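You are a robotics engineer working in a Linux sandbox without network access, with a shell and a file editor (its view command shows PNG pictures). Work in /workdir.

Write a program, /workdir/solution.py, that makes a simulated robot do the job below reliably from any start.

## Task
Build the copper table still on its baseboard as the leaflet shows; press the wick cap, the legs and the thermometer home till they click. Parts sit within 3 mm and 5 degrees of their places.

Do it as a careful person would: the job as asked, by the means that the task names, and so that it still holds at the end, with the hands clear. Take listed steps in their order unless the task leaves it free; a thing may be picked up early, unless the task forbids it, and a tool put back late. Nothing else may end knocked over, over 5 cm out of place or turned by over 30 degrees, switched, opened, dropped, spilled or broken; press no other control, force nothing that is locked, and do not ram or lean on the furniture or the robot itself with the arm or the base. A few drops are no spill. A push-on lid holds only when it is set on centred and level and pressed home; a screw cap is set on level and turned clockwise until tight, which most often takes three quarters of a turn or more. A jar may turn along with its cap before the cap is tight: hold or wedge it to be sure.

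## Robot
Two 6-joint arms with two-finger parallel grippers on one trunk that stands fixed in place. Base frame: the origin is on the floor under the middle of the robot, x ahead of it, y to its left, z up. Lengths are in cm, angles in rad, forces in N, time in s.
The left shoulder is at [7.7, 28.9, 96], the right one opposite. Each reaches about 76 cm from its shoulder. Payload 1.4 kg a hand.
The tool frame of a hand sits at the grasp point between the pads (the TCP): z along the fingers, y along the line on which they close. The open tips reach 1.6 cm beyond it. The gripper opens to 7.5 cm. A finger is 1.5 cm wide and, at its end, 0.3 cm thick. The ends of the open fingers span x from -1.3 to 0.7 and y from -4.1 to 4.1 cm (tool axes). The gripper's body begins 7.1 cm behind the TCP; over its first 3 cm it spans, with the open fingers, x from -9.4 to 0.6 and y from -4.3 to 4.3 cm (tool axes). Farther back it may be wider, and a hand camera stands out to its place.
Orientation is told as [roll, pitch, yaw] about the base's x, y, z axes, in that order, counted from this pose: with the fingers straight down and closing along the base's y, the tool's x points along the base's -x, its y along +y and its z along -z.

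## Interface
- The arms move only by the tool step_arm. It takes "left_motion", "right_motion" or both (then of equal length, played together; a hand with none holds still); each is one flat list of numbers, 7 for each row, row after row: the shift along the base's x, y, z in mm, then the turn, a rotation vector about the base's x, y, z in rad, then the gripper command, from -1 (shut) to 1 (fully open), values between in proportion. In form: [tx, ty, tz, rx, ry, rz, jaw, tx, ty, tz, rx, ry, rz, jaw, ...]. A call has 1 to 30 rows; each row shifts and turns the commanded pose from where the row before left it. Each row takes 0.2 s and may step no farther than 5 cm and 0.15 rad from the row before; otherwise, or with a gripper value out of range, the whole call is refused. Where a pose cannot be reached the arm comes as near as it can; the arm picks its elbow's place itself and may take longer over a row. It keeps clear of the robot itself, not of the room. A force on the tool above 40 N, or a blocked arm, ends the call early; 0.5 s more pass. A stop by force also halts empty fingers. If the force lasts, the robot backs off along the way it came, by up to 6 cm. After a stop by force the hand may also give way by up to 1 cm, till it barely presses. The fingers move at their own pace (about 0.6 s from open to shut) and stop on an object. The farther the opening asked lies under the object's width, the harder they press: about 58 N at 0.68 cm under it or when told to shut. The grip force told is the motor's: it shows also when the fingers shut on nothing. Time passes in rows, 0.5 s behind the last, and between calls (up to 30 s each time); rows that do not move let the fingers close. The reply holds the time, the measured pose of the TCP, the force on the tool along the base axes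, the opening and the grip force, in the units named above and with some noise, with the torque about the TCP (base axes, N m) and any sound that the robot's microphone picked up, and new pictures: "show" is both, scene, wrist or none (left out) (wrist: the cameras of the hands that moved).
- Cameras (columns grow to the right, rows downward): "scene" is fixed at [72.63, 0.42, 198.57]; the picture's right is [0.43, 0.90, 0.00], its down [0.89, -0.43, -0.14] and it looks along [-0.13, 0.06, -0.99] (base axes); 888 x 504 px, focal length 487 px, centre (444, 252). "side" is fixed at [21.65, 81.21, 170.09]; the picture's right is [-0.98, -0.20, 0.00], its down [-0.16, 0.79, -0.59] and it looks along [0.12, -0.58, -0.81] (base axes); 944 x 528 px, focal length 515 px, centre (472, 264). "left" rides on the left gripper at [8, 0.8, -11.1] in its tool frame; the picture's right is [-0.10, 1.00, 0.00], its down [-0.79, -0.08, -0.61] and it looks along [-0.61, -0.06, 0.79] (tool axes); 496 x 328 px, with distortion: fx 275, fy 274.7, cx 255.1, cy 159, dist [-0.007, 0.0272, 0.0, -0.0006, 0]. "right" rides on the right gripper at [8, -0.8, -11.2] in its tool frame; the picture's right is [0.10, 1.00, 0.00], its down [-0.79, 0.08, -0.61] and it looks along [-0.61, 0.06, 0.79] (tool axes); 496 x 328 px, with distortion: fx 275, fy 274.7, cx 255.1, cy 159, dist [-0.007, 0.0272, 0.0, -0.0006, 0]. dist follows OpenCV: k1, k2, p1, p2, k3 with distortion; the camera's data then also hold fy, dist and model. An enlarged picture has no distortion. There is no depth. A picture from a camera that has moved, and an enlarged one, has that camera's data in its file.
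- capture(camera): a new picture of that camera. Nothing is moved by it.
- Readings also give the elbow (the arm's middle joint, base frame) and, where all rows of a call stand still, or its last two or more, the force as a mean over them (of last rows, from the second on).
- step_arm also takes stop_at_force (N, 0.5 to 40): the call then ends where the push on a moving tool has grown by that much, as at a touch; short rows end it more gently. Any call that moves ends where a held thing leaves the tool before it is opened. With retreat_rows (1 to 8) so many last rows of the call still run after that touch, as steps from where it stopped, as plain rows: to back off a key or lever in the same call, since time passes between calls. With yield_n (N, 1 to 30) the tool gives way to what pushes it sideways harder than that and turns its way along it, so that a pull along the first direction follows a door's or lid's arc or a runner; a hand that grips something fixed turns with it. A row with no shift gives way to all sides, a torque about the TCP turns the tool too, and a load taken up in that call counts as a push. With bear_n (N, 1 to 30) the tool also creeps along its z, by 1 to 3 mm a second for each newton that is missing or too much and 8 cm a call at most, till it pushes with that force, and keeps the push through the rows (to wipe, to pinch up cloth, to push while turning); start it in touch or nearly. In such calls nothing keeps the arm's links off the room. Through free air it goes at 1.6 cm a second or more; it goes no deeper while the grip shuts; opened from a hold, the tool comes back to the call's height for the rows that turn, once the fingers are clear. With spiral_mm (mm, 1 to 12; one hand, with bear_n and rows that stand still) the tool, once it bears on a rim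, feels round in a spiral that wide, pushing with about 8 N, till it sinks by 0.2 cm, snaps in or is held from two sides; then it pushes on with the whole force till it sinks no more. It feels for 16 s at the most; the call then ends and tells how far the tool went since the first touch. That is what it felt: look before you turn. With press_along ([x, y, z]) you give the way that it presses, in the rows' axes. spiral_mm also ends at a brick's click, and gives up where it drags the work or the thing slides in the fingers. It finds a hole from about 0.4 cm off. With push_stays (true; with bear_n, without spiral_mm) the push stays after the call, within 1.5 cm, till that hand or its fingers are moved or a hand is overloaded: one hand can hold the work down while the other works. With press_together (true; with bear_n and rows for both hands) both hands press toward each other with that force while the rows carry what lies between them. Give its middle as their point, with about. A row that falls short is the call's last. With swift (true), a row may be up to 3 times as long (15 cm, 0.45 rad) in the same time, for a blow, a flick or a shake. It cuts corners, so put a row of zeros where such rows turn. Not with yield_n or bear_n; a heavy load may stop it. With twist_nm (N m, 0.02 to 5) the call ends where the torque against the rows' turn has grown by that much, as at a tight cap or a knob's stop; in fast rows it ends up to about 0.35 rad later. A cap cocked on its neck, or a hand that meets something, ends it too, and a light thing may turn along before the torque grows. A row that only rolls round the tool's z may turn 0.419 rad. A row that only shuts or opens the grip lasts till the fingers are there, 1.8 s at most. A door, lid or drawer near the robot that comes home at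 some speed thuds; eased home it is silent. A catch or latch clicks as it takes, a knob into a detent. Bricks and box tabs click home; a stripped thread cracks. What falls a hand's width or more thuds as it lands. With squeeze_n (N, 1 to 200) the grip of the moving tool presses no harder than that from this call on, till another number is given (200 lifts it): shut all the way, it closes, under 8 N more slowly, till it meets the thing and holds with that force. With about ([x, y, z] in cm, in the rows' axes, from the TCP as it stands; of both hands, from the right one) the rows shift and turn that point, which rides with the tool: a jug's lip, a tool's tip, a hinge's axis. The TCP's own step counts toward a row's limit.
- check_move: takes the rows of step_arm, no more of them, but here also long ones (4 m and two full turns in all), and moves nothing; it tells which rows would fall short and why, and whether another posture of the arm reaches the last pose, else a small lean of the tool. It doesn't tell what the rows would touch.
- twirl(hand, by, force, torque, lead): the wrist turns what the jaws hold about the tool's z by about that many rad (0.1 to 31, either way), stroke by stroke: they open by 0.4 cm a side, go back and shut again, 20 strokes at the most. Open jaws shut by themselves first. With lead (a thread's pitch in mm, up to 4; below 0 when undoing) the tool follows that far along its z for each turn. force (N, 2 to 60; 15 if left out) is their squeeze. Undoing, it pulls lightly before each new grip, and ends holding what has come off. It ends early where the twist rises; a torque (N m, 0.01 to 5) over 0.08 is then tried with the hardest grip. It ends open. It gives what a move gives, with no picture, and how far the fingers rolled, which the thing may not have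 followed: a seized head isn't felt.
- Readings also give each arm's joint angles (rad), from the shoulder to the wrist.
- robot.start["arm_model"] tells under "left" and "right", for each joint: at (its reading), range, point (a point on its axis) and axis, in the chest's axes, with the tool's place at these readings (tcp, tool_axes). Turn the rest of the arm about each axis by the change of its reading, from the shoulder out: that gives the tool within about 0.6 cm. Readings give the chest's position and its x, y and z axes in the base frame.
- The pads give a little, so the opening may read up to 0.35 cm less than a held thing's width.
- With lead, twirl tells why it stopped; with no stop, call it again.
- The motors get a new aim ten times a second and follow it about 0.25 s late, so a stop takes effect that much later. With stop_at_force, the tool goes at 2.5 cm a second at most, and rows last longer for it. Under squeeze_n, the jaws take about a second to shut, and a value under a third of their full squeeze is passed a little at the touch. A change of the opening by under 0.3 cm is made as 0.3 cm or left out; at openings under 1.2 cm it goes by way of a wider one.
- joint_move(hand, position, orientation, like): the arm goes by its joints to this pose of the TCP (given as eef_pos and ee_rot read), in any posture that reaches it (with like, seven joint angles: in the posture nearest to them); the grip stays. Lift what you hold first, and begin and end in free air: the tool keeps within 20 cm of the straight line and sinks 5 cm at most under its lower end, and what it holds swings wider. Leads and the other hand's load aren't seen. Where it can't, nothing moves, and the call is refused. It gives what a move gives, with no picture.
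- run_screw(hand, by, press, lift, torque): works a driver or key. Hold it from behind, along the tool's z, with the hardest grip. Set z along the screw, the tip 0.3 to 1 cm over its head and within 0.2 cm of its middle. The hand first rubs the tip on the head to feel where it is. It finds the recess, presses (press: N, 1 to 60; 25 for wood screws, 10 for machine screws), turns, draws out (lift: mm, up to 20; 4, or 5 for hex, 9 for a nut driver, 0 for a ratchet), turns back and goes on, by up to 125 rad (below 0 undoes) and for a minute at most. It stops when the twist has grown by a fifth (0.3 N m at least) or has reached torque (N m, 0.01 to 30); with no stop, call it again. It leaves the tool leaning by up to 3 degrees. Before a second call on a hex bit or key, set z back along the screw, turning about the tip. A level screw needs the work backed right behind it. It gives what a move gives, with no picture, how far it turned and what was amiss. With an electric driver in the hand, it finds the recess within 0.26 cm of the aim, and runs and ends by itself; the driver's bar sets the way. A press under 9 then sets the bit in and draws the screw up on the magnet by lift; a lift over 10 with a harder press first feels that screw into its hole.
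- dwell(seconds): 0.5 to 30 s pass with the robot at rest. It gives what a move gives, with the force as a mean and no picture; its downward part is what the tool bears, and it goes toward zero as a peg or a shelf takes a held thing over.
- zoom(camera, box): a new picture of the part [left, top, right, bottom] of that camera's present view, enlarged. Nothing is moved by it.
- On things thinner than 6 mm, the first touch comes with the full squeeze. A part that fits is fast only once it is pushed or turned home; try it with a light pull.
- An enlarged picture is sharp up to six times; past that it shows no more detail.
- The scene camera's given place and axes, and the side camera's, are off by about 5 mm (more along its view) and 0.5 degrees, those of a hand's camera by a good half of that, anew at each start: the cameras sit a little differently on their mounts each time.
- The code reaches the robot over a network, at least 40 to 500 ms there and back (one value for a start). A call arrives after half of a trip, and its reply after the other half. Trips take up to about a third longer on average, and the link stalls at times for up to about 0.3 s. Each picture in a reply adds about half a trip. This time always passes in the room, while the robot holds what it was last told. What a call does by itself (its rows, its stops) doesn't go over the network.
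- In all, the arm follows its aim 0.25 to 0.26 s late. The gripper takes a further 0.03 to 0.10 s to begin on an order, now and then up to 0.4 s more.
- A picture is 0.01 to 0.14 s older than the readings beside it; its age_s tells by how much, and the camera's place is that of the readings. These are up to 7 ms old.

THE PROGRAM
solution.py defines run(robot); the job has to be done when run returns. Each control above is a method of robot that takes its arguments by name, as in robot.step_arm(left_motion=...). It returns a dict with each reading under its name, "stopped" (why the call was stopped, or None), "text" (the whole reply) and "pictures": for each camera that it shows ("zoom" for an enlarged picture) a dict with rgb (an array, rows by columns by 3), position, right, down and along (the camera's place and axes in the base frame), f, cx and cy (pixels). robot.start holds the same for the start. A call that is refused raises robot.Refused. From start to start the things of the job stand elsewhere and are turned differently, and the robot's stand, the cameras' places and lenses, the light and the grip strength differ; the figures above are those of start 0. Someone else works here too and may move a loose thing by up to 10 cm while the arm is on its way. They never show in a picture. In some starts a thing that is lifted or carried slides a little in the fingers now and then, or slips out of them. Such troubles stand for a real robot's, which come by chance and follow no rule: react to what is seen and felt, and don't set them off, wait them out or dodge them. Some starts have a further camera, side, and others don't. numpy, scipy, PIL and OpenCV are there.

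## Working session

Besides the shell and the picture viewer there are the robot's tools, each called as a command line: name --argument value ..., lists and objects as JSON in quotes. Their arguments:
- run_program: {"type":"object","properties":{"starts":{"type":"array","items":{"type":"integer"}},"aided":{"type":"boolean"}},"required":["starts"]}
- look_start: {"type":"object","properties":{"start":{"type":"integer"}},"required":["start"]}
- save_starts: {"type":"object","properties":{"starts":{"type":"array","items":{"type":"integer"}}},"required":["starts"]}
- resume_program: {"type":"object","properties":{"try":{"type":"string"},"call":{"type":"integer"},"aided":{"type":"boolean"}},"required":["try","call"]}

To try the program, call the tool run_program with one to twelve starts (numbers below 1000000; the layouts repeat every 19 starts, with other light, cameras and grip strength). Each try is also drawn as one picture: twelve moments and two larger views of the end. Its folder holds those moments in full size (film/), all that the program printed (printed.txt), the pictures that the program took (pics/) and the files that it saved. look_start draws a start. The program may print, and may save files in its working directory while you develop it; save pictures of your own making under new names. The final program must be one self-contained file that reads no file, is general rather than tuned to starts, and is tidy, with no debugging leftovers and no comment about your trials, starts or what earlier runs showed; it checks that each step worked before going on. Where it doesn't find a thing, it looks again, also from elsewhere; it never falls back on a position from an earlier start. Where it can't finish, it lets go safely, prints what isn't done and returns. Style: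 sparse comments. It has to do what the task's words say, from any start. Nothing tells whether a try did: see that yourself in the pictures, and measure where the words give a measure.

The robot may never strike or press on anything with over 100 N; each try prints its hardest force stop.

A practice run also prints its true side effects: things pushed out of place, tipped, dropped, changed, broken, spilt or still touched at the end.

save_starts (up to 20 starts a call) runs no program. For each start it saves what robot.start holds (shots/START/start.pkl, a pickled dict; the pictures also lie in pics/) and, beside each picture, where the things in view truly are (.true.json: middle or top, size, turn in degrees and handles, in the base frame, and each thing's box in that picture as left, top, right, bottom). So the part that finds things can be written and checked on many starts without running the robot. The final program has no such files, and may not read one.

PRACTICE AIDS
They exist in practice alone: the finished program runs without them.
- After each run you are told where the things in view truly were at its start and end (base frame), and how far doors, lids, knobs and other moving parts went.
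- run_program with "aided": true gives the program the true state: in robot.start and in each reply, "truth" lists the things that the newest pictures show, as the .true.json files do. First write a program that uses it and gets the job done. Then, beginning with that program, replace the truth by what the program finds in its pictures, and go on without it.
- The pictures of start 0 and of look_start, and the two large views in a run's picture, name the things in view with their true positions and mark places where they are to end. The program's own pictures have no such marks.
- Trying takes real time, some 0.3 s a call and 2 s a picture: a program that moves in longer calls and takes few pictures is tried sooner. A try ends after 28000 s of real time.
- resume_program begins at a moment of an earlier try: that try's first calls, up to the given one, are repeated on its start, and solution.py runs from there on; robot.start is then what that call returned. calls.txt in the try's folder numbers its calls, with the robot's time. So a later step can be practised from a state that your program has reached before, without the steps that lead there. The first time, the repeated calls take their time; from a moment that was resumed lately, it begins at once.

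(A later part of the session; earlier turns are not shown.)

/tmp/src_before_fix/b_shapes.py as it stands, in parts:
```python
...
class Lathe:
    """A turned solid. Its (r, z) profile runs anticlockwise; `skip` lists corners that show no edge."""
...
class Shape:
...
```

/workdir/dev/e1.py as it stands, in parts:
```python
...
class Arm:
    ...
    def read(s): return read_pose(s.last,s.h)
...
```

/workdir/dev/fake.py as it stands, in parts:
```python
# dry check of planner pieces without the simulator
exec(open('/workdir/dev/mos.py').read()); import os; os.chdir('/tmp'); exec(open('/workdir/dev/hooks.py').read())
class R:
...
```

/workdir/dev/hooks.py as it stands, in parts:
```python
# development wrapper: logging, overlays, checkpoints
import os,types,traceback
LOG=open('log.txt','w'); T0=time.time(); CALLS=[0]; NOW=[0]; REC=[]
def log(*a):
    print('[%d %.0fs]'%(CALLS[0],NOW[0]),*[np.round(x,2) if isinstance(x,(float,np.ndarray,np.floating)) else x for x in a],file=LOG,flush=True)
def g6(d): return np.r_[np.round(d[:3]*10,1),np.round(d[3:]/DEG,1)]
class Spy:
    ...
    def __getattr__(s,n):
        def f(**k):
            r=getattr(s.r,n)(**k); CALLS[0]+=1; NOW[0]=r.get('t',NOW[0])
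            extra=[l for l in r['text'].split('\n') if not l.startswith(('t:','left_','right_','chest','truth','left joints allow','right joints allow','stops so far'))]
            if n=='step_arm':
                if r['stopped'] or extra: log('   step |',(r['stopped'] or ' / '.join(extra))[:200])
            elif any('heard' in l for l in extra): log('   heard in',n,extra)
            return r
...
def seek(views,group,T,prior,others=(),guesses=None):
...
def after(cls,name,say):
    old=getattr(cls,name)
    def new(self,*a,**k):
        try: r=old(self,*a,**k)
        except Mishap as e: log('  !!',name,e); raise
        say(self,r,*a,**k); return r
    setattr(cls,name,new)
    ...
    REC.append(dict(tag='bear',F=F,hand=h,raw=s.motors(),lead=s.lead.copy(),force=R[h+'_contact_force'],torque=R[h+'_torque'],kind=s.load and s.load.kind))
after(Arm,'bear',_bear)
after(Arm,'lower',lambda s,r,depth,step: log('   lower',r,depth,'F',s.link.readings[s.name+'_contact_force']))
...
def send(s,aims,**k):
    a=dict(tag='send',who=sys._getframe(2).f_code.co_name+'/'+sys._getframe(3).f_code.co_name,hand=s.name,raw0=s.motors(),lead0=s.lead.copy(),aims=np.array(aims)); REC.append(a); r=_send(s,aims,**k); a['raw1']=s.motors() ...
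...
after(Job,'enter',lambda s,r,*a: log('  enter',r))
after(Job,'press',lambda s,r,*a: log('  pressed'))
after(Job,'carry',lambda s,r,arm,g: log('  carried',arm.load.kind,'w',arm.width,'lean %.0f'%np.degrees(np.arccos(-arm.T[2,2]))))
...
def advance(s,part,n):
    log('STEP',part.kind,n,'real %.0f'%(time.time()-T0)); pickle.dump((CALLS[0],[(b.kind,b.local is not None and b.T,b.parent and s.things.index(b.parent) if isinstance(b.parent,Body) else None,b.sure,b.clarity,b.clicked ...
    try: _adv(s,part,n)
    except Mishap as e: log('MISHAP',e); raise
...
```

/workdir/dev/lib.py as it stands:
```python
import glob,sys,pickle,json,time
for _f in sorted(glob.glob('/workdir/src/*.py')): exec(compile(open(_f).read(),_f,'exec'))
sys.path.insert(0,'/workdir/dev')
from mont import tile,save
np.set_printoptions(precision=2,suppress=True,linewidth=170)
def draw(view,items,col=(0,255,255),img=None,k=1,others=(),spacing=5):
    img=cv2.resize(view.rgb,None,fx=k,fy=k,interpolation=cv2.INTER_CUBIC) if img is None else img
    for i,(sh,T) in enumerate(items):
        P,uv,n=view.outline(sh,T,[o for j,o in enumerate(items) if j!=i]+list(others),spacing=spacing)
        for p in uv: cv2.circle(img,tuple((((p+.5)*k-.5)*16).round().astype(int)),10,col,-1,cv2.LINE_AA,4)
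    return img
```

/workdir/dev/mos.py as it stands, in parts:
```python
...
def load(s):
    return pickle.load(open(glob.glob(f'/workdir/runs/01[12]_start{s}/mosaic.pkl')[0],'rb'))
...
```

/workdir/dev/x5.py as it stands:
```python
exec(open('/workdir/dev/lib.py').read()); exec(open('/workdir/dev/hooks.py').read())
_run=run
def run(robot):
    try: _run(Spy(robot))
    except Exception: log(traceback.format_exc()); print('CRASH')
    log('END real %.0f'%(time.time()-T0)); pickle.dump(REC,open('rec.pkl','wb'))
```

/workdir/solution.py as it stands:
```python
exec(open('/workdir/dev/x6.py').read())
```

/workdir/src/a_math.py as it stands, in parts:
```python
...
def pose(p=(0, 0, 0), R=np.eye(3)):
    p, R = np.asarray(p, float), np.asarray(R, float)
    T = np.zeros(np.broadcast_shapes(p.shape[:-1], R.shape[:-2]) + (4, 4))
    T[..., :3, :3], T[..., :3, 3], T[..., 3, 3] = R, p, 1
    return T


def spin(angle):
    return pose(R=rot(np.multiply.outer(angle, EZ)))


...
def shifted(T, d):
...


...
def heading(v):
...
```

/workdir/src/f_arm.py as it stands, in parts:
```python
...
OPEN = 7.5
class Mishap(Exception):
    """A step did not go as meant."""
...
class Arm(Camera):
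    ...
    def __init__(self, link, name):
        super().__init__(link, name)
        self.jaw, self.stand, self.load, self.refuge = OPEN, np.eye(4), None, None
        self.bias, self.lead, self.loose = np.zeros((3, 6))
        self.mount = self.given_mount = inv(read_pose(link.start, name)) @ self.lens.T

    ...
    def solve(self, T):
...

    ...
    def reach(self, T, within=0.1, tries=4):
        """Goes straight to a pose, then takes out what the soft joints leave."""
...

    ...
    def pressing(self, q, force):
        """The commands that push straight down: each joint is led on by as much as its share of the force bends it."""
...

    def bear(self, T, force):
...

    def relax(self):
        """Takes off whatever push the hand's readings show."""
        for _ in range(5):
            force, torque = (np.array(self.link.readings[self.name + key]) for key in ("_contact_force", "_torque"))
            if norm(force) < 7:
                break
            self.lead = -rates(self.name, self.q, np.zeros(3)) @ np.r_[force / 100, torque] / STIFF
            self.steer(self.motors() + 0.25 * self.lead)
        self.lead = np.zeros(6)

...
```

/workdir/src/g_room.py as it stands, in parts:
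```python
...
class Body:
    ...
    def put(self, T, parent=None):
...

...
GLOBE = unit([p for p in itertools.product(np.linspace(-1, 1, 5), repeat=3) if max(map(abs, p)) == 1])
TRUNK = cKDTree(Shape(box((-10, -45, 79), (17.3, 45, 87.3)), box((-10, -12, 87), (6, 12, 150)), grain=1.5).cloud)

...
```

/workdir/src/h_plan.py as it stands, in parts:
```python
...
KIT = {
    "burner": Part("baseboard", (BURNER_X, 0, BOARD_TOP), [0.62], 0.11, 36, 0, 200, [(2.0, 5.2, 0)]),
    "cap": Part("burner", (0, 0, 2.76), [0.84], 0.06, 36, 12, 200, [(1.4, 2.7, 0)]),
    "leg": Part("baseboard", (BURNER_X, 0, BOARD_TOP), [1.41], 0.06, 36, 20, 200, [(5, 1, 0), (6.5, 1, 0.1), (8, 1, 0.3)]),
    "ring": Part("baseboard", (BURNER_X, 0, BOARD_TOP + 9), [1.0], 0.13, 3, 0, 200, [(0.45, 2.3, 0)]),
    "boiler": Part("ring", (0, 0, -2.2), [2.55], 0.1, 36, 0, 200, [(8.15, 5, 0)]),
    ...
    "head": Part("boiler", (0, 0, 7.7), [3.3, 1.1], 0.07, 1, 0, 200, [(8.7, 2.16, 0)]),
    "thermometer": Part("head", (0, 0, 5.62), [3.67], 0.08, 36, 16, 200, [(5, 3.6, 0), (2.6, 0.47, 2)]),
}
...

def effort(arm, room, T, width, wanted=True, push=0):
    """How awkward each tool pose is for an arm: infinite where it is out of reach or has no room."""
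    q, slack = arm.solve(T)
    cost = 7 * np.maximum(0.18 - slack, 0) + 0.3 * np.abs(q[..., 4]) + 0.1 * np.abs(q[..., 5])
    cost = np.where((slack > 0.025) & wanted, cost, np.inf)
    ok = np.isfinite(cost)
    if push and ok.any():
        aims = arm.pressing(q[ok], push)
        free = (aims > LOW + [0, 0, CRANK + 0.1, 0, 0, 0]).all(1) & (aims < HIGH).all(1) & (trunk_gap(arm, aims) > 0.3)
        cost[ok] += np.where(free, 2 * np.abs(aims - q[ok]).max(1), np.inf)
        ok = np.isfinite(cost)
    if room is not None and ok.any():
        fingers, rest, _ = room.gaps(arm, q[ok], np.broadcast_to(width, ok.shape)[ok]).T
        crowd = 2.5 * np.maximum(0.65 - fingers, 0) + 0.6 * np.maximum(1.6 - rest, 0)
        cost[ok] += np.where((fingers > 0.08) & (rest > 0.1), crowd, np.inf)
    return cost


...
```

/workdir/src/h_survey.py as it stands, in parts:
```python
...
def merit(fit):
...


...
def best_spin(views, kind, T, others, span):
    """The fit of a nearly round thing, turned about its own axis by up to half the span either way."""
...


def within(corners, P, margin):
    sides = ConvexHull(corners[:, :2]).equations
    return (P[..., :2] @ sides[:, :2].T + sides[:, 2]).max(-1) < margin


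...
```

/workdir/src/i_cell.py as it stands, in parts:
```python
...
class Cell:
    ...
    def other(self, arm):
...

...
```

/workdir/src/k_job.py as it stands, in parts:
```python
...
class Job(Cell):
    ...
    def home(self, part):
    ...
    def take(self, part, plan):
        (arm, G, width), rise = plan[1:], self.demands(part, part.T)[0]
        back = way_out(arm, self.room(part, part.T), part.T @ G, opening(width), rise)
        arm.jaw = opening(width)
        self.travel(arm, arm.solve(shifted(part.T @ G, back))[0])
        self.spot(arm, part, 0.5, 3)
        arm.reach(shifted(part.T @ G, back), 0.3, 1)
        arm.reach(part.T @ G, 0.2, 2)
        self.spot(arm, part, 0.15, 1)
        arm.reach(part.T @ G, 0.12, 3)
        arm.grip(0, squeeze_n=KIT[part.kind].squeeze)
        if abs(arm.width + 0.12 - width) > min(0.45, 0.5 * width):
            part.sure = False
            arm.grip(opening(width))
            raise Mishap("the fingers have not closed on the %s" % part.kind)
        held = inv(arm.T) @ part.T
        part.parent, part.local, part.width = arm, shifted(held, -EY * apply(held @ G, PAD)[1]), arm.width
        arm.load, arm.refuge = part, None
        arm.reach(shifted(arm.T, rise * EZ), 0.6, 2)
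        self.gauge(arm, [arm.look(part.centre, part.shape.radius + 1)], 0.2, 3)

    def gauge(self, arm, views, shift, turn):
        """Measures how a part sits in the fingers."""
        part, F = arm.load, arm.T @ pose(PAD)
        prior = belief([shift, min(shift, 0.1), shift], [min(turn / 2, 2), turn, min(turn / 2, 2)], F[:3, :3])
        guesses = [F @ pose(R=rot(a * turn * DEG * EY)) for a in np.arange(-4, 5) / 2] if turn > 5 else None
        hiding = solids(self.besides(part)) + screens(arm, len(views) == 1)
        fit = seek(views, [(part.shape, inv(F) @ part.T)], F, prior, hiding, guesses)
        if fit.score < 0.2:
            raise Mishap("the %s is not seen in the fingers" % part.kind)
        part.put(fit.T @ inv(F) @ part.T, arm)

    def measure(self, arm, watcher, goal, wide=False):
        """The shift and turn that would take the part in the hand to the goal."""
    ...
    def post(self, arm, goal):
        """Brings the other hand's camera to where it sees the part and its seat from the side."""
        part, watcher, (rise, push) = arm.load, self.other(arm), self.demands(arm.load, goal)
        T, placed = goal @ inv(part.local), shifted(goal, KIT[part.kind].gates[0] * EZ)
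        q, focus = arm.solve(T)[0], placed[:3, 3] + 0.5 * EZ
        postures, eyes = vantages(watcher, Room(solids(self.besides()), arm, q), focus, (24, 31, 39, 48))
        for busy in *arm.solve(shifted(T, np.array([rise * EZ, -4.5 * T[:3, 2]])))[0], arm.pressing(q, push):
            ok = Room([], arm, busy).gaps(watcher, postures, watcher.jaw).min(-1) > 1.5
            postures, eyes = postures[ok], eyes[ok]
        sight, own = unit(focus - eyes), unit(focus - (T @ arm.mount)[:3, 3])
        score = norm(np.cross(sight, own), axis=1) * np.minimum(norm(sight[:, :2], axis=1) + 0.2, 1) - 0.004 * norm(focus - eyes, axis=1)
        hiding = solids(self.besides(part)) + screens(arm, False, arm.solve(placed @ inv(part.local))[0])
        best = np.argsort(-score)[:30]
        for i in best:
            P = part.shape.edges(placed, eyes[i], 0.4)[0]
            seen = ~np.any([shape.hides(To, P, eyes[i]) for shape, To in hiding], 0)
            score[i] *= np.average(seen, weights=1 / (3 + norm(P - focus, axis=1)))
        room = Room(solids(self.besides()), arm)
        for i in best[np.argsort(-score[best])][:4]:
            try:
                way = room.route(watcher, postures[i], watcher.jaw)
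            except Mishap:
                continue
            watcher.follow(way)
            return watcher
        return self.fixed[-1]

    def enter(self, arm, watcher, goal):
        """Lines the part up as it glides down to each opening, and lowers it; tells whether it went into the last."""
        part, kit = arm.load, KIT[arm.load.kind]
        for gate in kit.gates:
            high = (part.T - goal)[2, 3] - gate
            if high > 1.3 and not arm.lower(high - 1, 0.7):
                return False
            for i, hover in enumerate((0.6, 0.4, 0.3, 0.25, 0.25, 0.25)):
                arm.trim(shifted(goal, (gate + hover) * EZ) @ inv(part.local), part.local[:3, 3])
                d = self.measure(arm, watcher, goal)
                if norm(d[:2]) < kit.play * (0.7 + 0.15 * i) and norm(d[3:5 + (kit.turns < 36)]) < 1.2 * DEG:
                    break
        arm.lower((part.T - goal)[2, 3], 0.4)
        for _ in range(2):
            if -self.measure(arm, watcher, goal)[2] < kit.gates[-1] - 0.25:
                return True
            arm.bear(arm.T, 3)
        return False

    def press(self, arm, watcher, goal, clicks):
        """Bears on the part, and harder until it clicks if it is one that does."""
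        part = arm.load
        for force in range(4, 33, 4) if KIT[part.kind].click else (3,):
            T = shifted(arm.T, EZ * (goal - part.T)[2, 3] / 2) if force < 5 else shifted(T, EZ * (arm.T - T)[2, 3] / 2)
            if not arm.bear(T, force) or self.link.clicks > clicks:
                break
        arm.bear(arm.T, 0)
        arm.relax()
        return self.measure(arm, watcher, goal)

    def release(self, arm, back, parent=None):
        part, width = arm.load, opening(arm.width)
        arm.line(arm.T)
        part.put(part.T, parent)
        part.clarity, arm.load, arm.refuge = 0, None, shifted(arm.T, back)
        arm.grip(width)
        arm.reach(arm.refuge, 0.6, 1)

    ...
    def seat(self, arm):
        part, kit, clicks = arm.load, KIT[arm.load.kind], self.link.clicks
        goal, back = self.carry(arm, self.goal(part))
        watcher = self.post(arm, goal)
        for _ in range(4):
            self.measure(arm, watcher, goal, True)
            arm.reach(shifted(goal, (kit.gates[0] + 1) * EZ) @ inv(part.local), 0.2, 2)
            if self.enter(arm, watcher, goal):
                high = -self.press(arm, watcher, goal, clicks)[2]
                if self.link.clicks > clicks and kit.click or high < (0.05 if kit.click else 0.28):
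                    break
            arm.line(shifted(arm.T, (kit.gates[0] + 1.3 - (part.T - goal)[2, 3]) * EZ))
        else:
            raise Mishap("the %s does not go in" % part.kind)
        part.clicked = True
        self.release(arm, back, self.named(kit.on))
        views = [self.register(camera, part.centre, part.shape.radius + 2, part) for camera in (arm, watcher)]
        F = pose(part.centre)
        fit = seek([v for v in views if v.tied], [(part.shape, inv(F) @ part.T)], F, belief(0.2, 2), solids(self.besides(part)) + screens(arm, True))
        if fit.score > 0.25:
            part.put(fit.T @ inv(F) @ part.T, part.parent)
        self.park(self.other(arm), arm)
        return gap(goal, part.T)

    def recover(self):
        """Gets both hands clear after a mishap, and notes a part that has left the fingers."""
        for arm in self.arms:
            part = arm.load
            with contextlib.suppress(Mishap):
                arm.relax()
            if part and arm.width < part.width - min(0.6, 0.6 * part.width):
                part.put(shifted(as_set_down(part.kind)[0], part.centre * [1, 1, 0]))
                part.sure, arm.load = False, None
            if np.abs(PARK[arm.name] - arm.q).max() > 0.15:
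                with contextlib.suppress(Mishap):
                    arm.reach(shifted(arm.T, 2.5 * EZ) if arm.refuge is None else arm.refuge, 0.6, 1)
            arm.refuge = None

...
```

```bash
cd /workdir; python3 - <<'E'
def sub(p,*pairs):
    s=open(p).read()
    for a,b in pairs:
        assert s.count(a)==1,(p,a,s.count(a)); s=s.replace(a,b)
    open(p,'w').write(s)
sub('src/g_room.py',
 ("TRUNK = cKDTree(Shape(box((-10, -45, 79), (17.3, 45, 87.3)), box((-10, -12, 87), (6, 12, 150)), grain=1.5).cloud)",
  "TRUNK = cKDTree(Shape(box((-10, -45, 79), (18.2, 45, 88)), box((-10, -12, 88), (6, 12, 150)),\n"
  "                      *[Lathe([(0, 88), (7, 88), (7, 99), (4, 103), (0, 103)], p[:2]) for p in ROOT.values()], grain=1.5).cloud)"))
sub('src/f_arm.py',
 ("self.jaw, self.stand, self.load, self.refuge = OPEN, np.eye(4), None, None","self.jaw, self.stand, self.load, self.refuge, self.shunned = OPEN, np.eye(4), None, None, []"),
 ("""    def relax(self):""",'''    def stroke(self, T, force):
        """Pushes down firmly for a moment and lets off again."""
        q, rise = self.solve(T)[0], np.linspace(3, force, int(force / 2.5))
        return self.send([self.pressing(q, f) for f in (*rise[1:], force, force, *rise[::-1])])

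    def relax(self):'''))
sub('src/h_plan.py',
 ("    cost = np.where((slack > 0.025) & wanted, cost, np.inf)\n","    cost = np.where((slack > 0.025) & wanted, cost + 1.5 * failed(arm, q), np.inf)\n"),
 ("def effort(arm, room",'''def failed(arm, q):
    """How often a step has gone wrong in about this posture."""
    return sum(np.abs(q - bad).max(-1) < 0.3 for bad in arm.shunned)


def effort(arm, room'''),
 ('[0.84], 0.06, 36, 12, 200','[0.84], 0.06, 36, 14, 200'),
 ('[3.67], 0.08, 36, 16, 200','[3.67], 0.08, 36, 18, 200'))
s=open('src/k_job.py').read()
old=s[s.index("    def press(self"):s.index("    def release(self")]
sub('src/k_job.py',
 (old,'''    def press(self, arm, watcher, goal):
        """Bears on the part, in ever firmer strokes if it is one that clicks; tells whether it is home."""
        part, click, heard = arm.load, KIT[arm.load.kind].click, self.link.clicks
        T = shifted(arm.T, EZ * (goal - part.T)[2, 3] / 2)
        with contextlib.suppress(Mishap):
            arm.bear(T, 3)
            for force in range(click - 4, 31, 5) if click else ():
                T = shifted(T, EZ * (arm.T - T)[2, 3] / 2)
                if self.link.clicks > heard or not arm.stroke(T, force):
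                    break
            arm.bear(arm.T, 0)
            arm.relax()
        if click and self.link.clicks > heard:
            part.put(goal, arm)
            return True
        return -self.measure(arm, watcher, goal)[2] < (0.05 if click else 0.28)

'''),
 ("""        part, kit, clicks = arm.load, KIT[arm.load.kind], self.link.clicks
""","""        part, kit = arm.load, KIT[arm.load.kind]
"""),
 ("""            self.measure(arm, watcher, goal, True)
""","""            if norm(self.measure(arm, watcher, goal, True)[3:]) > 14 * DEG:
                raise Mishap("the %s has turned in the fingers" % part.kind)
"""),
 ("""            if self.enter(arm, watcher, goal):
                high = -self.press(arm, watcher, goal, clicks)[2]
                if self.link.clicks > clicks and kit.click or high < (0.05 if kit.click else 0.28):
                    break
""","""            if self.enter(arm, watcher, goal) and self.press(arm, watcher, goal):
                break
"""),
 ("""        part.clicked = True
""","""        part.clicked, arm.shunned, self.other(arm).shunned = True, [], []
"""),
 ("""        arm.reach(part.T @ G, 0.12, 3)
""","""        arm.reach(part.T @ G, 0.12, 3)
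        if norm(gap(arm.T, part.T @ G)[:3]) > 0.6:
            raise Mishap("the %s hand does not get to the %s" % (arm.name, part.kind))
"""),
 ("""        fit = seek(views, [(part.shape, inv(F) @ part.T)], F, prior, hiding, guesses)
""","""        if part.kind == "cooler" and turn >= 3:
            part.put(respun(views, part, hiding), arm)
        fit = seek(views, [(part.shape, inv(F) @ part.T)], F, prior, hiding, guesses)
"""),
 ("""            if np.abs(PARK[arm.name] - arm.q).max() > 0.15:
                with""","""            if np.abs(PARK[arm.name] - arm.q).max() > 0.15:
                arm.shunned.append(arm.q)
                with"""),
 ("- 0.004 * norm(focus - eyes, axis=1)\n","- 0.004 * norm(focus - eyes, axis=1)\n        score = score * 0.6 ** failed(watcher, postures)\n"),
)
sub('src/h_survey.py',
 ("def within(corners",'''def respun(views, part, others):
    """The pose of a nearly round part, turned about its axis if that fits the pictures clearly better."""
    now, best = (best_spin(views, part.kind, part.T, others, span) for span in (16, 360))
    return part.T @ spin(heading((inv(part.T) @ best.T)[:, 0])) if merit(best) > merit(now) + 4 else part.T


def within(corners'''))
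sub('dev/hooks.py',
 ("after(Arm,'bear',_bear)","after(Arm,'bear',_bear); after(Arm,'stroke',lambda s,r,T,F: log('   stroke',F,r,'dev',g6(gap(T@pose(PAD),s.T@pose(PAD)))))"),
 ("lambda s,r,*a: log('  pressed')","lambda s,r,*a: log('  pressed',r)"),
 ("(r['stopped'] or ' / '.join(extra))[:200]","' / '.join([r['stopped'] or '']+extra)[:260]"),
 ("'real %.0f'%(time.time()-T0));","'real %.0f cpu %.0f mem %.0f'%(time.time()-T0,time.process_time(),resource.getrusage(0).ru_maxrss/1024));"),
 ("import os,types,traceback","import os,types,traceback,resource"))
open('dev/hooks.py','a').write('''
_respun=respun
def respun(views,part,others):
    T=_respun(views,part,others); log('   respun %.0f'%np.degrees(heading((inv(part.T)@T)[:,0]))); return T
def resumed(robot,path):
    calls,things,arms,drifts,corners,sockets,lenses,mounts=pickle.load(open(path,'rb')); CALLS[0]=calls
    st=dict(robot.dwell(seconds=0.5)); names=['scene','side'][:len(drifts)]+list(HANDS)
    st['pictures']={n:robot.capture(camera=n)['pictures'][n] for n in names}; robot.start=st
    j=Job(robot); j.corners=corners; j.calibrated=bool(sockets); j.sockets={j.things[i]:p for i,p in sockets.items()}
    for c,d in zip(j.fixed,drifts): c.drift=d
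    for a,s,m in zip(j.arms,arms,mounts): a.bias,a.mount,a.stand,a.lead,a.loose,a.jaw=s; a.given_mount=m; a.drift=a.stand
    for b,(k,T,p,sure,cl,ck) in zip(j.things,things): b.local=None if T is False else T; b.sure,b.clarity,b.clicked=sure,cl,ck
    Ts=[b.local for b in j.things]
    for b,T,t in zip(j.things,Ts,things):
        if t[2] is not None: b.parent,b.local=j.things[t[2]],inv(Ts[t[2]])@T
    return j
''')
E
cat dev/fake.py; (time python3 dev/fake.py 19 20 21 22 23 24 25 26 27 28 > /tmp/f1.txt) 2>&1 | grep real & (python3 dev/fake.py 29 30 31 32 33 34 35 36 37 > /tmp/f2.txt); wait; cut -c1-230 /tmp/f1.txt /tmp/f2.txt
```

```text
# dry check of planner pieces without the simulator
exec(open('/workdir/dev/mos.py').read()); import os; os.chdir('/tmp'); exec(open('/workdir/dev/hooks.py').read())
class R:
    def __init__(s,n): s.start=pickle.load(open(f'/workdir/shots/{n}/start.pkl','rb'))
def world(n):
    J=Job(R(3)); pend=list(J.things)
    for k,T in pickle.load(open(f'/workdir/dev/sv_scene{n}.pkl','rb')):
        b=next(b for b in pend if b.kind==k); pend.remove(b); b.put(T); b.sure=True
    J.corners=Survey(stitched(load(n)['scene'])).corners
    return J
if __name__=='__main__':
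  for n in map(int,sys.argv[1:]):
    J=world(n); legs=[b for b in J.things if b.kind=='leg']; J.sockets=dict(zip(legs,THIRDS)); out=[]; t=time.time()
    J.shift=lambda p,plan,T:(out.append('EARLY '+p.kind),p.put(T))
    for p in J.parts[1:]: J.prepare(p)
    for k in KIT:
        for part in (legs if k=='leg' else [J.named(k)]):
            goal=J.goal(part); r=J.choose(part,part.T,goal); d=J.detour(part) if r.cost>3.5 else None
            out.append('%s %.1f%s%s'%(k[:3],r.cost,r.arm and '/%s%d'%(r.arm.name[0],np.degrees(np.arccos(np.clip(-r.hold[2,2],-1,1)))) or '',d and '(via %.1f)'%d[0] or ''))
            part.put(goal,J.named(KIT[k].on))
    print(n,*out,'%.0fs'%(time.time()-t),flush=True)
real	2m23.756s
19 EARLY thermometer bur 0.6/l32 cap 1.4/l0 leg 1.3/l55 leg 1.6/r55 leg 0.7/r31 rin 0.3/l8 boi 0.1/l8 sie 0.1/l15 gla 0.3/r31 coo 0.6/r31 coi inf(via 6.6) hea 0.8/l40 the 0.9/r84 23s
20 bur 0.3/l15 cap 1.8/l0 leg 2.0/l64 leg 2.3/r64 leg 1.2/r48 rin 0.8/l23 boi 0.2/l23 sie 0.2/l23 gla 0.6/r31 coo 0.7/r39 coi 1.4/r72 hea 1.0/l55 the inf(via 4.5) 6s
21 bur 0.3/l15 cap 1.6/l0 leg 0.7/r31 leg 0.7/r31 leg 0.3/r8 rin 0.5/l8 boi 0.2/l23 sie 0.2/l23 gla 0.5/r15 coo 0.2/r8 coi 0.3/r84 hea 0.7/r39 the 2.2/r59 6s
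22 bur 0.3/l15 cap 3.6/l39(via 5.1) leg 1.8/r55 leg 1.3/r48 leg 0.7/r31 rin 0.4/l8 boi 0.2/l23 sie 0.3/l23 gla 0.3/r23 coo 1.0/r40 coi 1.0/r84 hea 0.9/l55 the inf(via 8.0) 26s
23 bur 0.3/l15 cap 2.5/r32 leg 1.1/r40 leg 1.0/r39 leg 0.4/r23 rin 0.3/l8 boi 0.4/l23 sie 0.2/l23 gla 0.2/r15 coo 0.5/r15 coi inf(via 3.1) hea 0.9/r48 the 4.8/r108(via 1.7) 15s
24 bur 1.0/r15 cap 3.3/l23 leg 0.7/r31 leg 0.6/r23 leg 0.3/r8 rin 0.3/l8 boi 0.1/l8 sie 0.1/l8 gla 0.6/r39 coo 0.2/r8 coi 0.2/r84 hea 0.6/l40 the 0.9/r72 7s
25 bur 0.3/l15 cap 1.6/l0 leg 2.7/r72 leg 2.0/r72 leg 1.1/r48 rin 0.4/l8 boi 0.2/l23 sie 0.2/l23 gla 0.4/r39 coo 0.5/l31 coi inf(via 2.3) hea 0.9/l48 the inf(via 3.0) 8s
26 bur 0.2/l15 cap 1.5/r0 leg 0.4/r15 leg 0.4/r15 leg 0.3/r15 rin 0.4/l8 boi 0.2/l23 sie 0.3/r23 gla 1.1/l48 coo 0.4/r23 coi 0.6/r59 hea 1.4/r15 the inf(via 5.5) 16s
27 bur 0.6/l23 cap 2.2/l23 leg 0.6/r23 leg 1.0/l48 leg 0.6/r23 rin 0.3/l8 boi 0.4/l32 sie 0.3/l31 gla 0.6/r15 coo 0.4/r0 coi inf(via 3.7) hea 0.9/r48 the 4.3/r84(via 2.9) 19s
28 bur 0.2/l15 cap 1.6/l0 leg 0.9/r40 leg 0.8/r32 leg 0.4/r15 rin 0.3/l8 boi 0.1/l15 sie 0.1/l15 gla 0.4/r32 coo 0.2/r15 coi inf(via 1.4) hea 0.8/r48 the 1.5/l96 7s
29 bur 0.3/l0 cap 1.5/l0 leg 0.8/l39 leg 1.1/l48 leg 0.5/r23 rin 0.6/l8 boi 0.1/l15 sie 0.1/l8 gla 0.4/r31 coo 0.3/l8 coi 2.6/r72 hea 0.4/l15 the 2.6/r96 7s
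30 bur 0.3/l15 cap 1.6/l0 leg 1.5/r48 leg 1.2/r39 leg 0.6/r23 rin 0.4/l8 boi 0.2/l15 sie 0.2/l23 gla 0.2/r8 coo 0.4/r23 coi 0.5/r72 hea 0.8/l48 the inf(via 5.5) 15s
31 bur 0.7/l39 cap 2.7/l31 leg 0.9/r39 leg 1.3/r48 leg 0.4/r23 rin 0.9/l32 boi 0.6/r48 sie 0.5/l48 gla 0.1/r8 coo 0.4/r8 coi inf(via 6.0) hea 0.9/r48 the 2.9/r84 17s
32 bur 1.4/l39 cap 1.7/l15 leg 0.7/r31 leg 0.7/r31 leg 1.0/r39 rin 0.6/l31 boi 0.2/l23 sie 0.2/l23 gla inf(via 0.2) coo 0.9/l48 coi inf(via 6.0) hea inf(via 2.3) the inf(via 6.4) 21s
33 bur 1.1/r23 cap 1.6/r0 leg 0.6/r23 leg 0.4/r15 leg 0.3/r15 rin 0.3/l8 boi 0.1/l8 sie 0.1/l8 gla 0.3/r8 coo 0.2/r0 coi 2.9/r84 hea 0.6/r31 the 1.2/r72 7s
34 bur 0.2/l8 cap 1.7/l0 leg 0.7/r31 leg 0.6/r23 leg 0.3/r15 rin 0.3/l8 boi 0.2/l15 sie 0.2/l23 gla 0.2/r8 coo 0.4/r0 coi inf(via 2.7) hea 0.8/r31 the 1.8/r96 18s
35 bur 0.2/l8 cap 1.4/l0 leg 1.2/l48 leg 1.1/r48 leg 0.5/r23 rin 0.3/l8 boi 0.1/l8 sie 0.3/l23 gla 0.6/r15 coo 0.3/l15 coi inf(via 1.1) hea 0.7/l40 the 2.3/r96 12s
36 EARLY coil bur 0.3/l15 cap 1.6/l0 leg 1.7/l64 leg 1.5/r56 leg 1.0/r31 rin 1.0/l23 boi 0.2/l23 sie 0.3/l23 gla 0.5/r31 coo 0.8/r39 coi 0.2/l84 hea 0.7/l40 the inf(via inf) 8s
37 bur 0.6/l32 cap 1.7/l0 leg 1.0/r40 leg 0.9/r40 leg 0.4/r23 rin 0.4/l0 boi 0.1/l15 sie 0.2/l23 gla 0.2/r8 coo 0.6/r23 coi inf(via 1.7) hea 0.8/l48 the inf(via 5.6) 12s
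```

```bash
cd /workdir; free -m | head -2; cat > /tmp/pf.py <<'E'
import cProfile,pstats,sys,resource
sys.argv=['sv.py','scene','21']
cProfile.run(open('/workdir/dev/sv.py').read(),'/tmp/pf.out')
print('mem',resource.getrusage(0).ru_maxrss/1024)
pstats.Stats('/tmp/pf.out').sort_stats('tottime').print_stats(16)
E
python3 /tmp/pf.py 2>&1 | cut -c1-140 | tail -30; cat src/b_shapes.py
```

```text
               total        used        free      shared  buff/cache   available
Mem:            3984         352        3344          13         519        3632
21 210s leaf 0.84 base 0.74 (5s) bloc 0.63 (57s) rest 0.50/88 ring 0.66 boil 0.67 head 0.67 (11s) cool 0.65 (18s) siev 0.68 burn 0.68 cap 0.
mem 308.921875
Mon Dec 28 00:24:13 2026    /tmp/pf.out

         38539739 function calls (38518771 primitive calls) in 212.432 seconds

   Ordered by: internal time
   List reduced from 2488 to 16 due to restriction <16>

   ncalls  tottime  percall  cumtime  percall filename:lineno(function)
    18956   22.192    0.001   23.160    0.001 /workdir/src/d_view.py:113(slide)
    65310   18.931    0.000   24.636    0.000 /workdir/src/b_shapes.py:43(hides)
  1159138   14.035    0.000   14.035    0.000 {method 'reduce' of 'numpy.ufunc' objects}
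    30904   10.684    0.000   55.733    0.002 /workdir/src/b_shapes.py:13(edges)
   151534   10.404    0.000   34.487    0.000 /workdir/src/b_shapes.py:18(circle)
    26852    8.519    0.000   12.533    0.000 /workdir/src/b_shapes.py:95(hides)
   284374    4.798    0.000    6.189    0.000 /workdir/src/a_math.py:50(apply)
       96    4.666    0.049    9.932    0.103 /workdir/src/d_view.py:100(edge_maps)
    60744    4.582    0.000   65.905    0.001 /workdir/src/b_shapes.py:168(hides)
   353956    3.702    0.000   11.309    0.000 /workdir/src/a_math.py:21(unit)
   150533    3.441    0.000    3.441    0.000 /workdir/src/b_shapes.py:29(<lambda>)
   231057    3.386    0.000   11.009    0.000 /workdir/src/a_math.py:45(inv)



# ---------------------------------------------------------------- solids: their outlines and what they hide

class Lathe:
    """A turned solid. Its (r, z) profile runs anticlockwise; `skip` lists corners that show no edge."""

    def __init__(self, profile, at=(0, 0), skip=(), lines=(), clear=False, notch=0.0):
        self.rz, self.at = np.array(profile, float), np.array([*at, 0.0])
        self.skip, self.lines, self.clear, self.notch = skip, lines, clear, notch
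        self.d = np.roll(self.rz, -1, 0) - self.rz
        self.n = unit(self.d[:, ::-1] * [1, -1])

    def edges(self, eye, step):
        eye = eye - self.at
        rho, side = np.hypot(*eye[:2]), heading(eye)
        P, D = [], []

        def circle(r, z, keep):
            k = max(10, int(6.3 * r / step))
            a = (np.arange(k) + 0.5) * 2 * np.pi / k
            a = a[keep(rho * np.cos(a - side) - r, eye[2] - z) & (np.abs(wrap(a)) >= self.notch)]
            P.append(np.c_[r * np.cos(a), r * np.sin(a), np.full(len(a), z)])
            D.append(np.c_[-np.sin(a), np.cos(a), 0 * a])

        for i, ((r, z), d, n) in enumerate(zip(self.rz, self.d, self.n)):
            m = self.n[i - 1]
            if r > 0 and i not in self.skip:
                join = np.logical_or if n @ m < 0.75 else np.logical_xor
                circle(r, z, lambda u, w: join(n[0] * u + n[1] * w > 0, m[0] * u + m[1] * w > 0) | self.clear)
            if n[0] > 1e-3 and r + d[0] / 2 > 0:
                c = (r - n[1] * (eye[2] - z) / n[0]) / (rho + 1e-9)
                k = int(norm(d) / step + 0.6)
                if abs(c) < 1 and k:
                    s = self.rz[i] + np.outer((np.arange(k) + 0.5) / k, d)
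                    for a in (side + np.arccos(c), side - np.arccos(c)):
                        frame = np.array([[np.cos(a), np.sin(a), 0], EZ])
                        P.append(s @ frame)
                        D.append(np.tile(unit(d) @ frame, (k, 1)))
        for r, z in self.lines:
            circle(r, z, lambda u, w: (u > 0) | self.clear)
        return np.concatenate(P) + self.at, np.concatenate(D)

    def hides(self, P, eye):
        if self.clear:
            return np.zeros(len(P), bool)
        V, far, P = unit(eye - P), norm(eye - P, axis=1)[:, None], P - self.at
        (r, z), (dr, dz) = self.rz.T, self.d.T
        dz = np.where(np.abs(dz) < 1e-3, 1e-3, dz)
        u, w = r + (P[:, 2:] - z) * dr / dz, V[:, 2:] * dr / dz
        a = (V[:, :2] ** 2).sum(1)[:, None] - w * w
        b = (V[:, :2] * P[:, :2]).sum(1)[:, None] - u * w
        disc = b * b - a * ((P[:, :2] ** 2).sum(1)[:, None] - u * u)
        hit = False
        for sign in (-1, 1):
            t = (sign * np.sqrt(np.abs(disc)) - b) / (a + 1e-12)
            s = (P[:, 2:] + t * V[:, 2:] - z) / dz
            hit = hit | (disc > 1e-9) & (t > 0.04) & (t < far) & (s >= 0) & (s <= 1) & (r + dr / 2 > 0)
        return hit.any(1)

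    def surface(self, step):
        out = []
        for p, d, n in zip(self.rz, self.d, self.n):
            k = int(norm(d) / step) + 1
            for r, z in p + np.outer((np.arange(k) + 0.5) / k, d):
                a = np.linspace(0, 2 * np.pi, int(6.3 * r / step) + 3, endpoint=False) + z
                if r > 0:
                    out.append(np.c_[r * np.cos(a), r * np.sin(a), 0 * a + z])
        return np.concatenate(out) + self.at

    def pieces(self):
        a = np.arange(16) * np.pi / 8
        rings = [np.c_[r * np.cos(a), r * np.sin(a), 0 * a + z] + self.at for r, z in self.rz]
        return [np.r_[p, q] for p, q in zip(rings, rings[1:])]


class Tube:
    def __init__(self, path, radius):
        self.p, self.r = np.array(path, float)[:-1], radius
        self.d = np.diff(path, axis=0)

    def axis(self, step):
        run = np.r_[0, np.cumsum(norm(self.d, axis=1))]
        s = np.arange(step / 2, run[-1], step)
        i = np.searchsorted(run, s) - 1
        D = unit(self.d[i])
        return self.p[i] + D * (s - run[i])[:, None], D

    def edges(self, eye, step):
        P, D = self.axis(step)
        side = np.cross(D, unit(eye - P))
        ok = norm(side, axis=1) > 0.45
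        P, D, side = P[ok], D[ok], unit(side[ok]) * self.r
        return np.r_[P + side, P - side], np.r_[D, D]

    def hides(self, P, eye):
        V = unit(eye - P)
        vd, dd = V @ self.d.T, (self.d ** 2).sum(1)
        vw = V @ self.p.T - (V * P).sum(1)[:, None]
        dw = (self.p * self.d).sum(1) - P @ self.d.T
        s = np.clip((vd * vw - dw) / (dd - vd * vd + 1e-9), 0, 1)
        t = vw + s * vd
        ww = (self.p ** 2).sum(1) - 2 * P @ self.p.T + (P ** 2).sum(1)[:, None]
        between = (t > 0) & (t < norm(eye - P, axis=1)[:, None])
        return ((ww + 2 * s * dw + s * s * dd - t * t < (0.93 * self.r) ** 2) & between).any(1)

    def surface(self, step):
        P = self.axis(step)[0]
        return np.concatenate([P + self.r * v for v in AXES])

    def pieces(self):
        return [np.r_[p + self.r * AXES, p + d + self.r * AXES] for p, d in zip(self.p, self.d)]


class Hull:
    """A convex solid; only the listed pairs of corners count as edges."""

    def __init__(self, corners, pairs=()):
        self.v, self.pairs = np.array(corners, float), pairs
        self.planes = np.unique(ConvexHull(self.v).equations.round(5), axis=0)

    def edges(self, eye, step):
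        P, D = [np.zeros((0, 3))], [np.zeros((0, 3))]
        for i, j in self.pairs:
            d = self.v[j] - self.v[i]
            k = int(norm(d) / step) + 1
            P.append(self.v[i] + np.outer((np.arange(k) + 0.5) / k, d))
            D.append(np.tile(unit(d), (k, 1)))
        return np.concatenate(P), np.concatenate(D)

    def hides(self, P, eye):
        rate = (eye - P) @ self.planes[:, :3].T
        t = -(P @ self.planes[:, :3].T + self.planes[:, 3] + 0.01) / np.where(np.abs(rate) < 1e-9, 1e-9, rate)
        return np.where(rate < 0, t, 0).max(1) < np.where(rate >= 0, t, 1).min(1)

    def surface(self, step):
        out = []
        for a, b, c in self.v[ConvexHull(self.v).simplices]:
            u, w = (np.linspace(0, 1, int(max(norm(p - a), norm(b - c)) / step) + 2) for p in (b, c))
            uw = np.array(list(itertools.product(u, w)))
            out.append(a + uw[uw.sum(1) < 1.001] @ [b - a, c - a])
        return np.concatenate(out)

    def pieces(self):
        return [self.v]


def box(lo, hi, edged=True):
    pairs = [(i, i + b) for i in range(8) for b in (1, 2, 4) if not i & b]
    return Hull(list(itertools.product(*zip(lo, hi))), pairs if edged else ())


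def hoop(inner, outer, low, high, at=(0, 0), **more):
    return Lathe([(inner, low), (outer, low), (outer, high), (inner, high)], at, **more)


def thinned(P, step):
    return P[np.unique((P / step).round() @ [1e8, 1e4, 1], return_index=True)[1]]


class Shape:
    def __init__(self, *solids, grain=0.3):
        self.solids = solids
        self.cloud = thinned(np.concatenate([s.surface(grain) for s in solids]), grain)
        self.points = thinned(self.cloud, 2.5 * grain)
        self.centre = (self.cloud.min(0) + self.cloud.max(0)) / 2
        self.radius = norm(self.cloud - self.centre, axis=1).max() + 0.3

    def hides(self, T, P, eye):
        P, eye = apply(inv(T), P), apply(inv(T), eye)
        near = norm(np.cross(self.centre - P, unit(eye - P)), axis=1) < self.radius
        out = np.zeros(len(P), bool)
        if near.any():
            out[near] = np.any([s.hides(P[near], eye) for s in self.solids], 0)
        return out

    def edges(self, T, eye, step):
        P, D = map(np.concatenate, zip(*(s.edges(apply(inv(T), eye), step) for s in self.solids)))
        P, D = apply(T, P), D @ T[:3, :3].T
        seen = ~self.hides(T, P, eye)
        return P[seen], D[seen]
```

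```bash
cd /workdir; echo "exec(open('/workdir/dev/x5.py').read())" > solution.py
```

```text
(no output)
```

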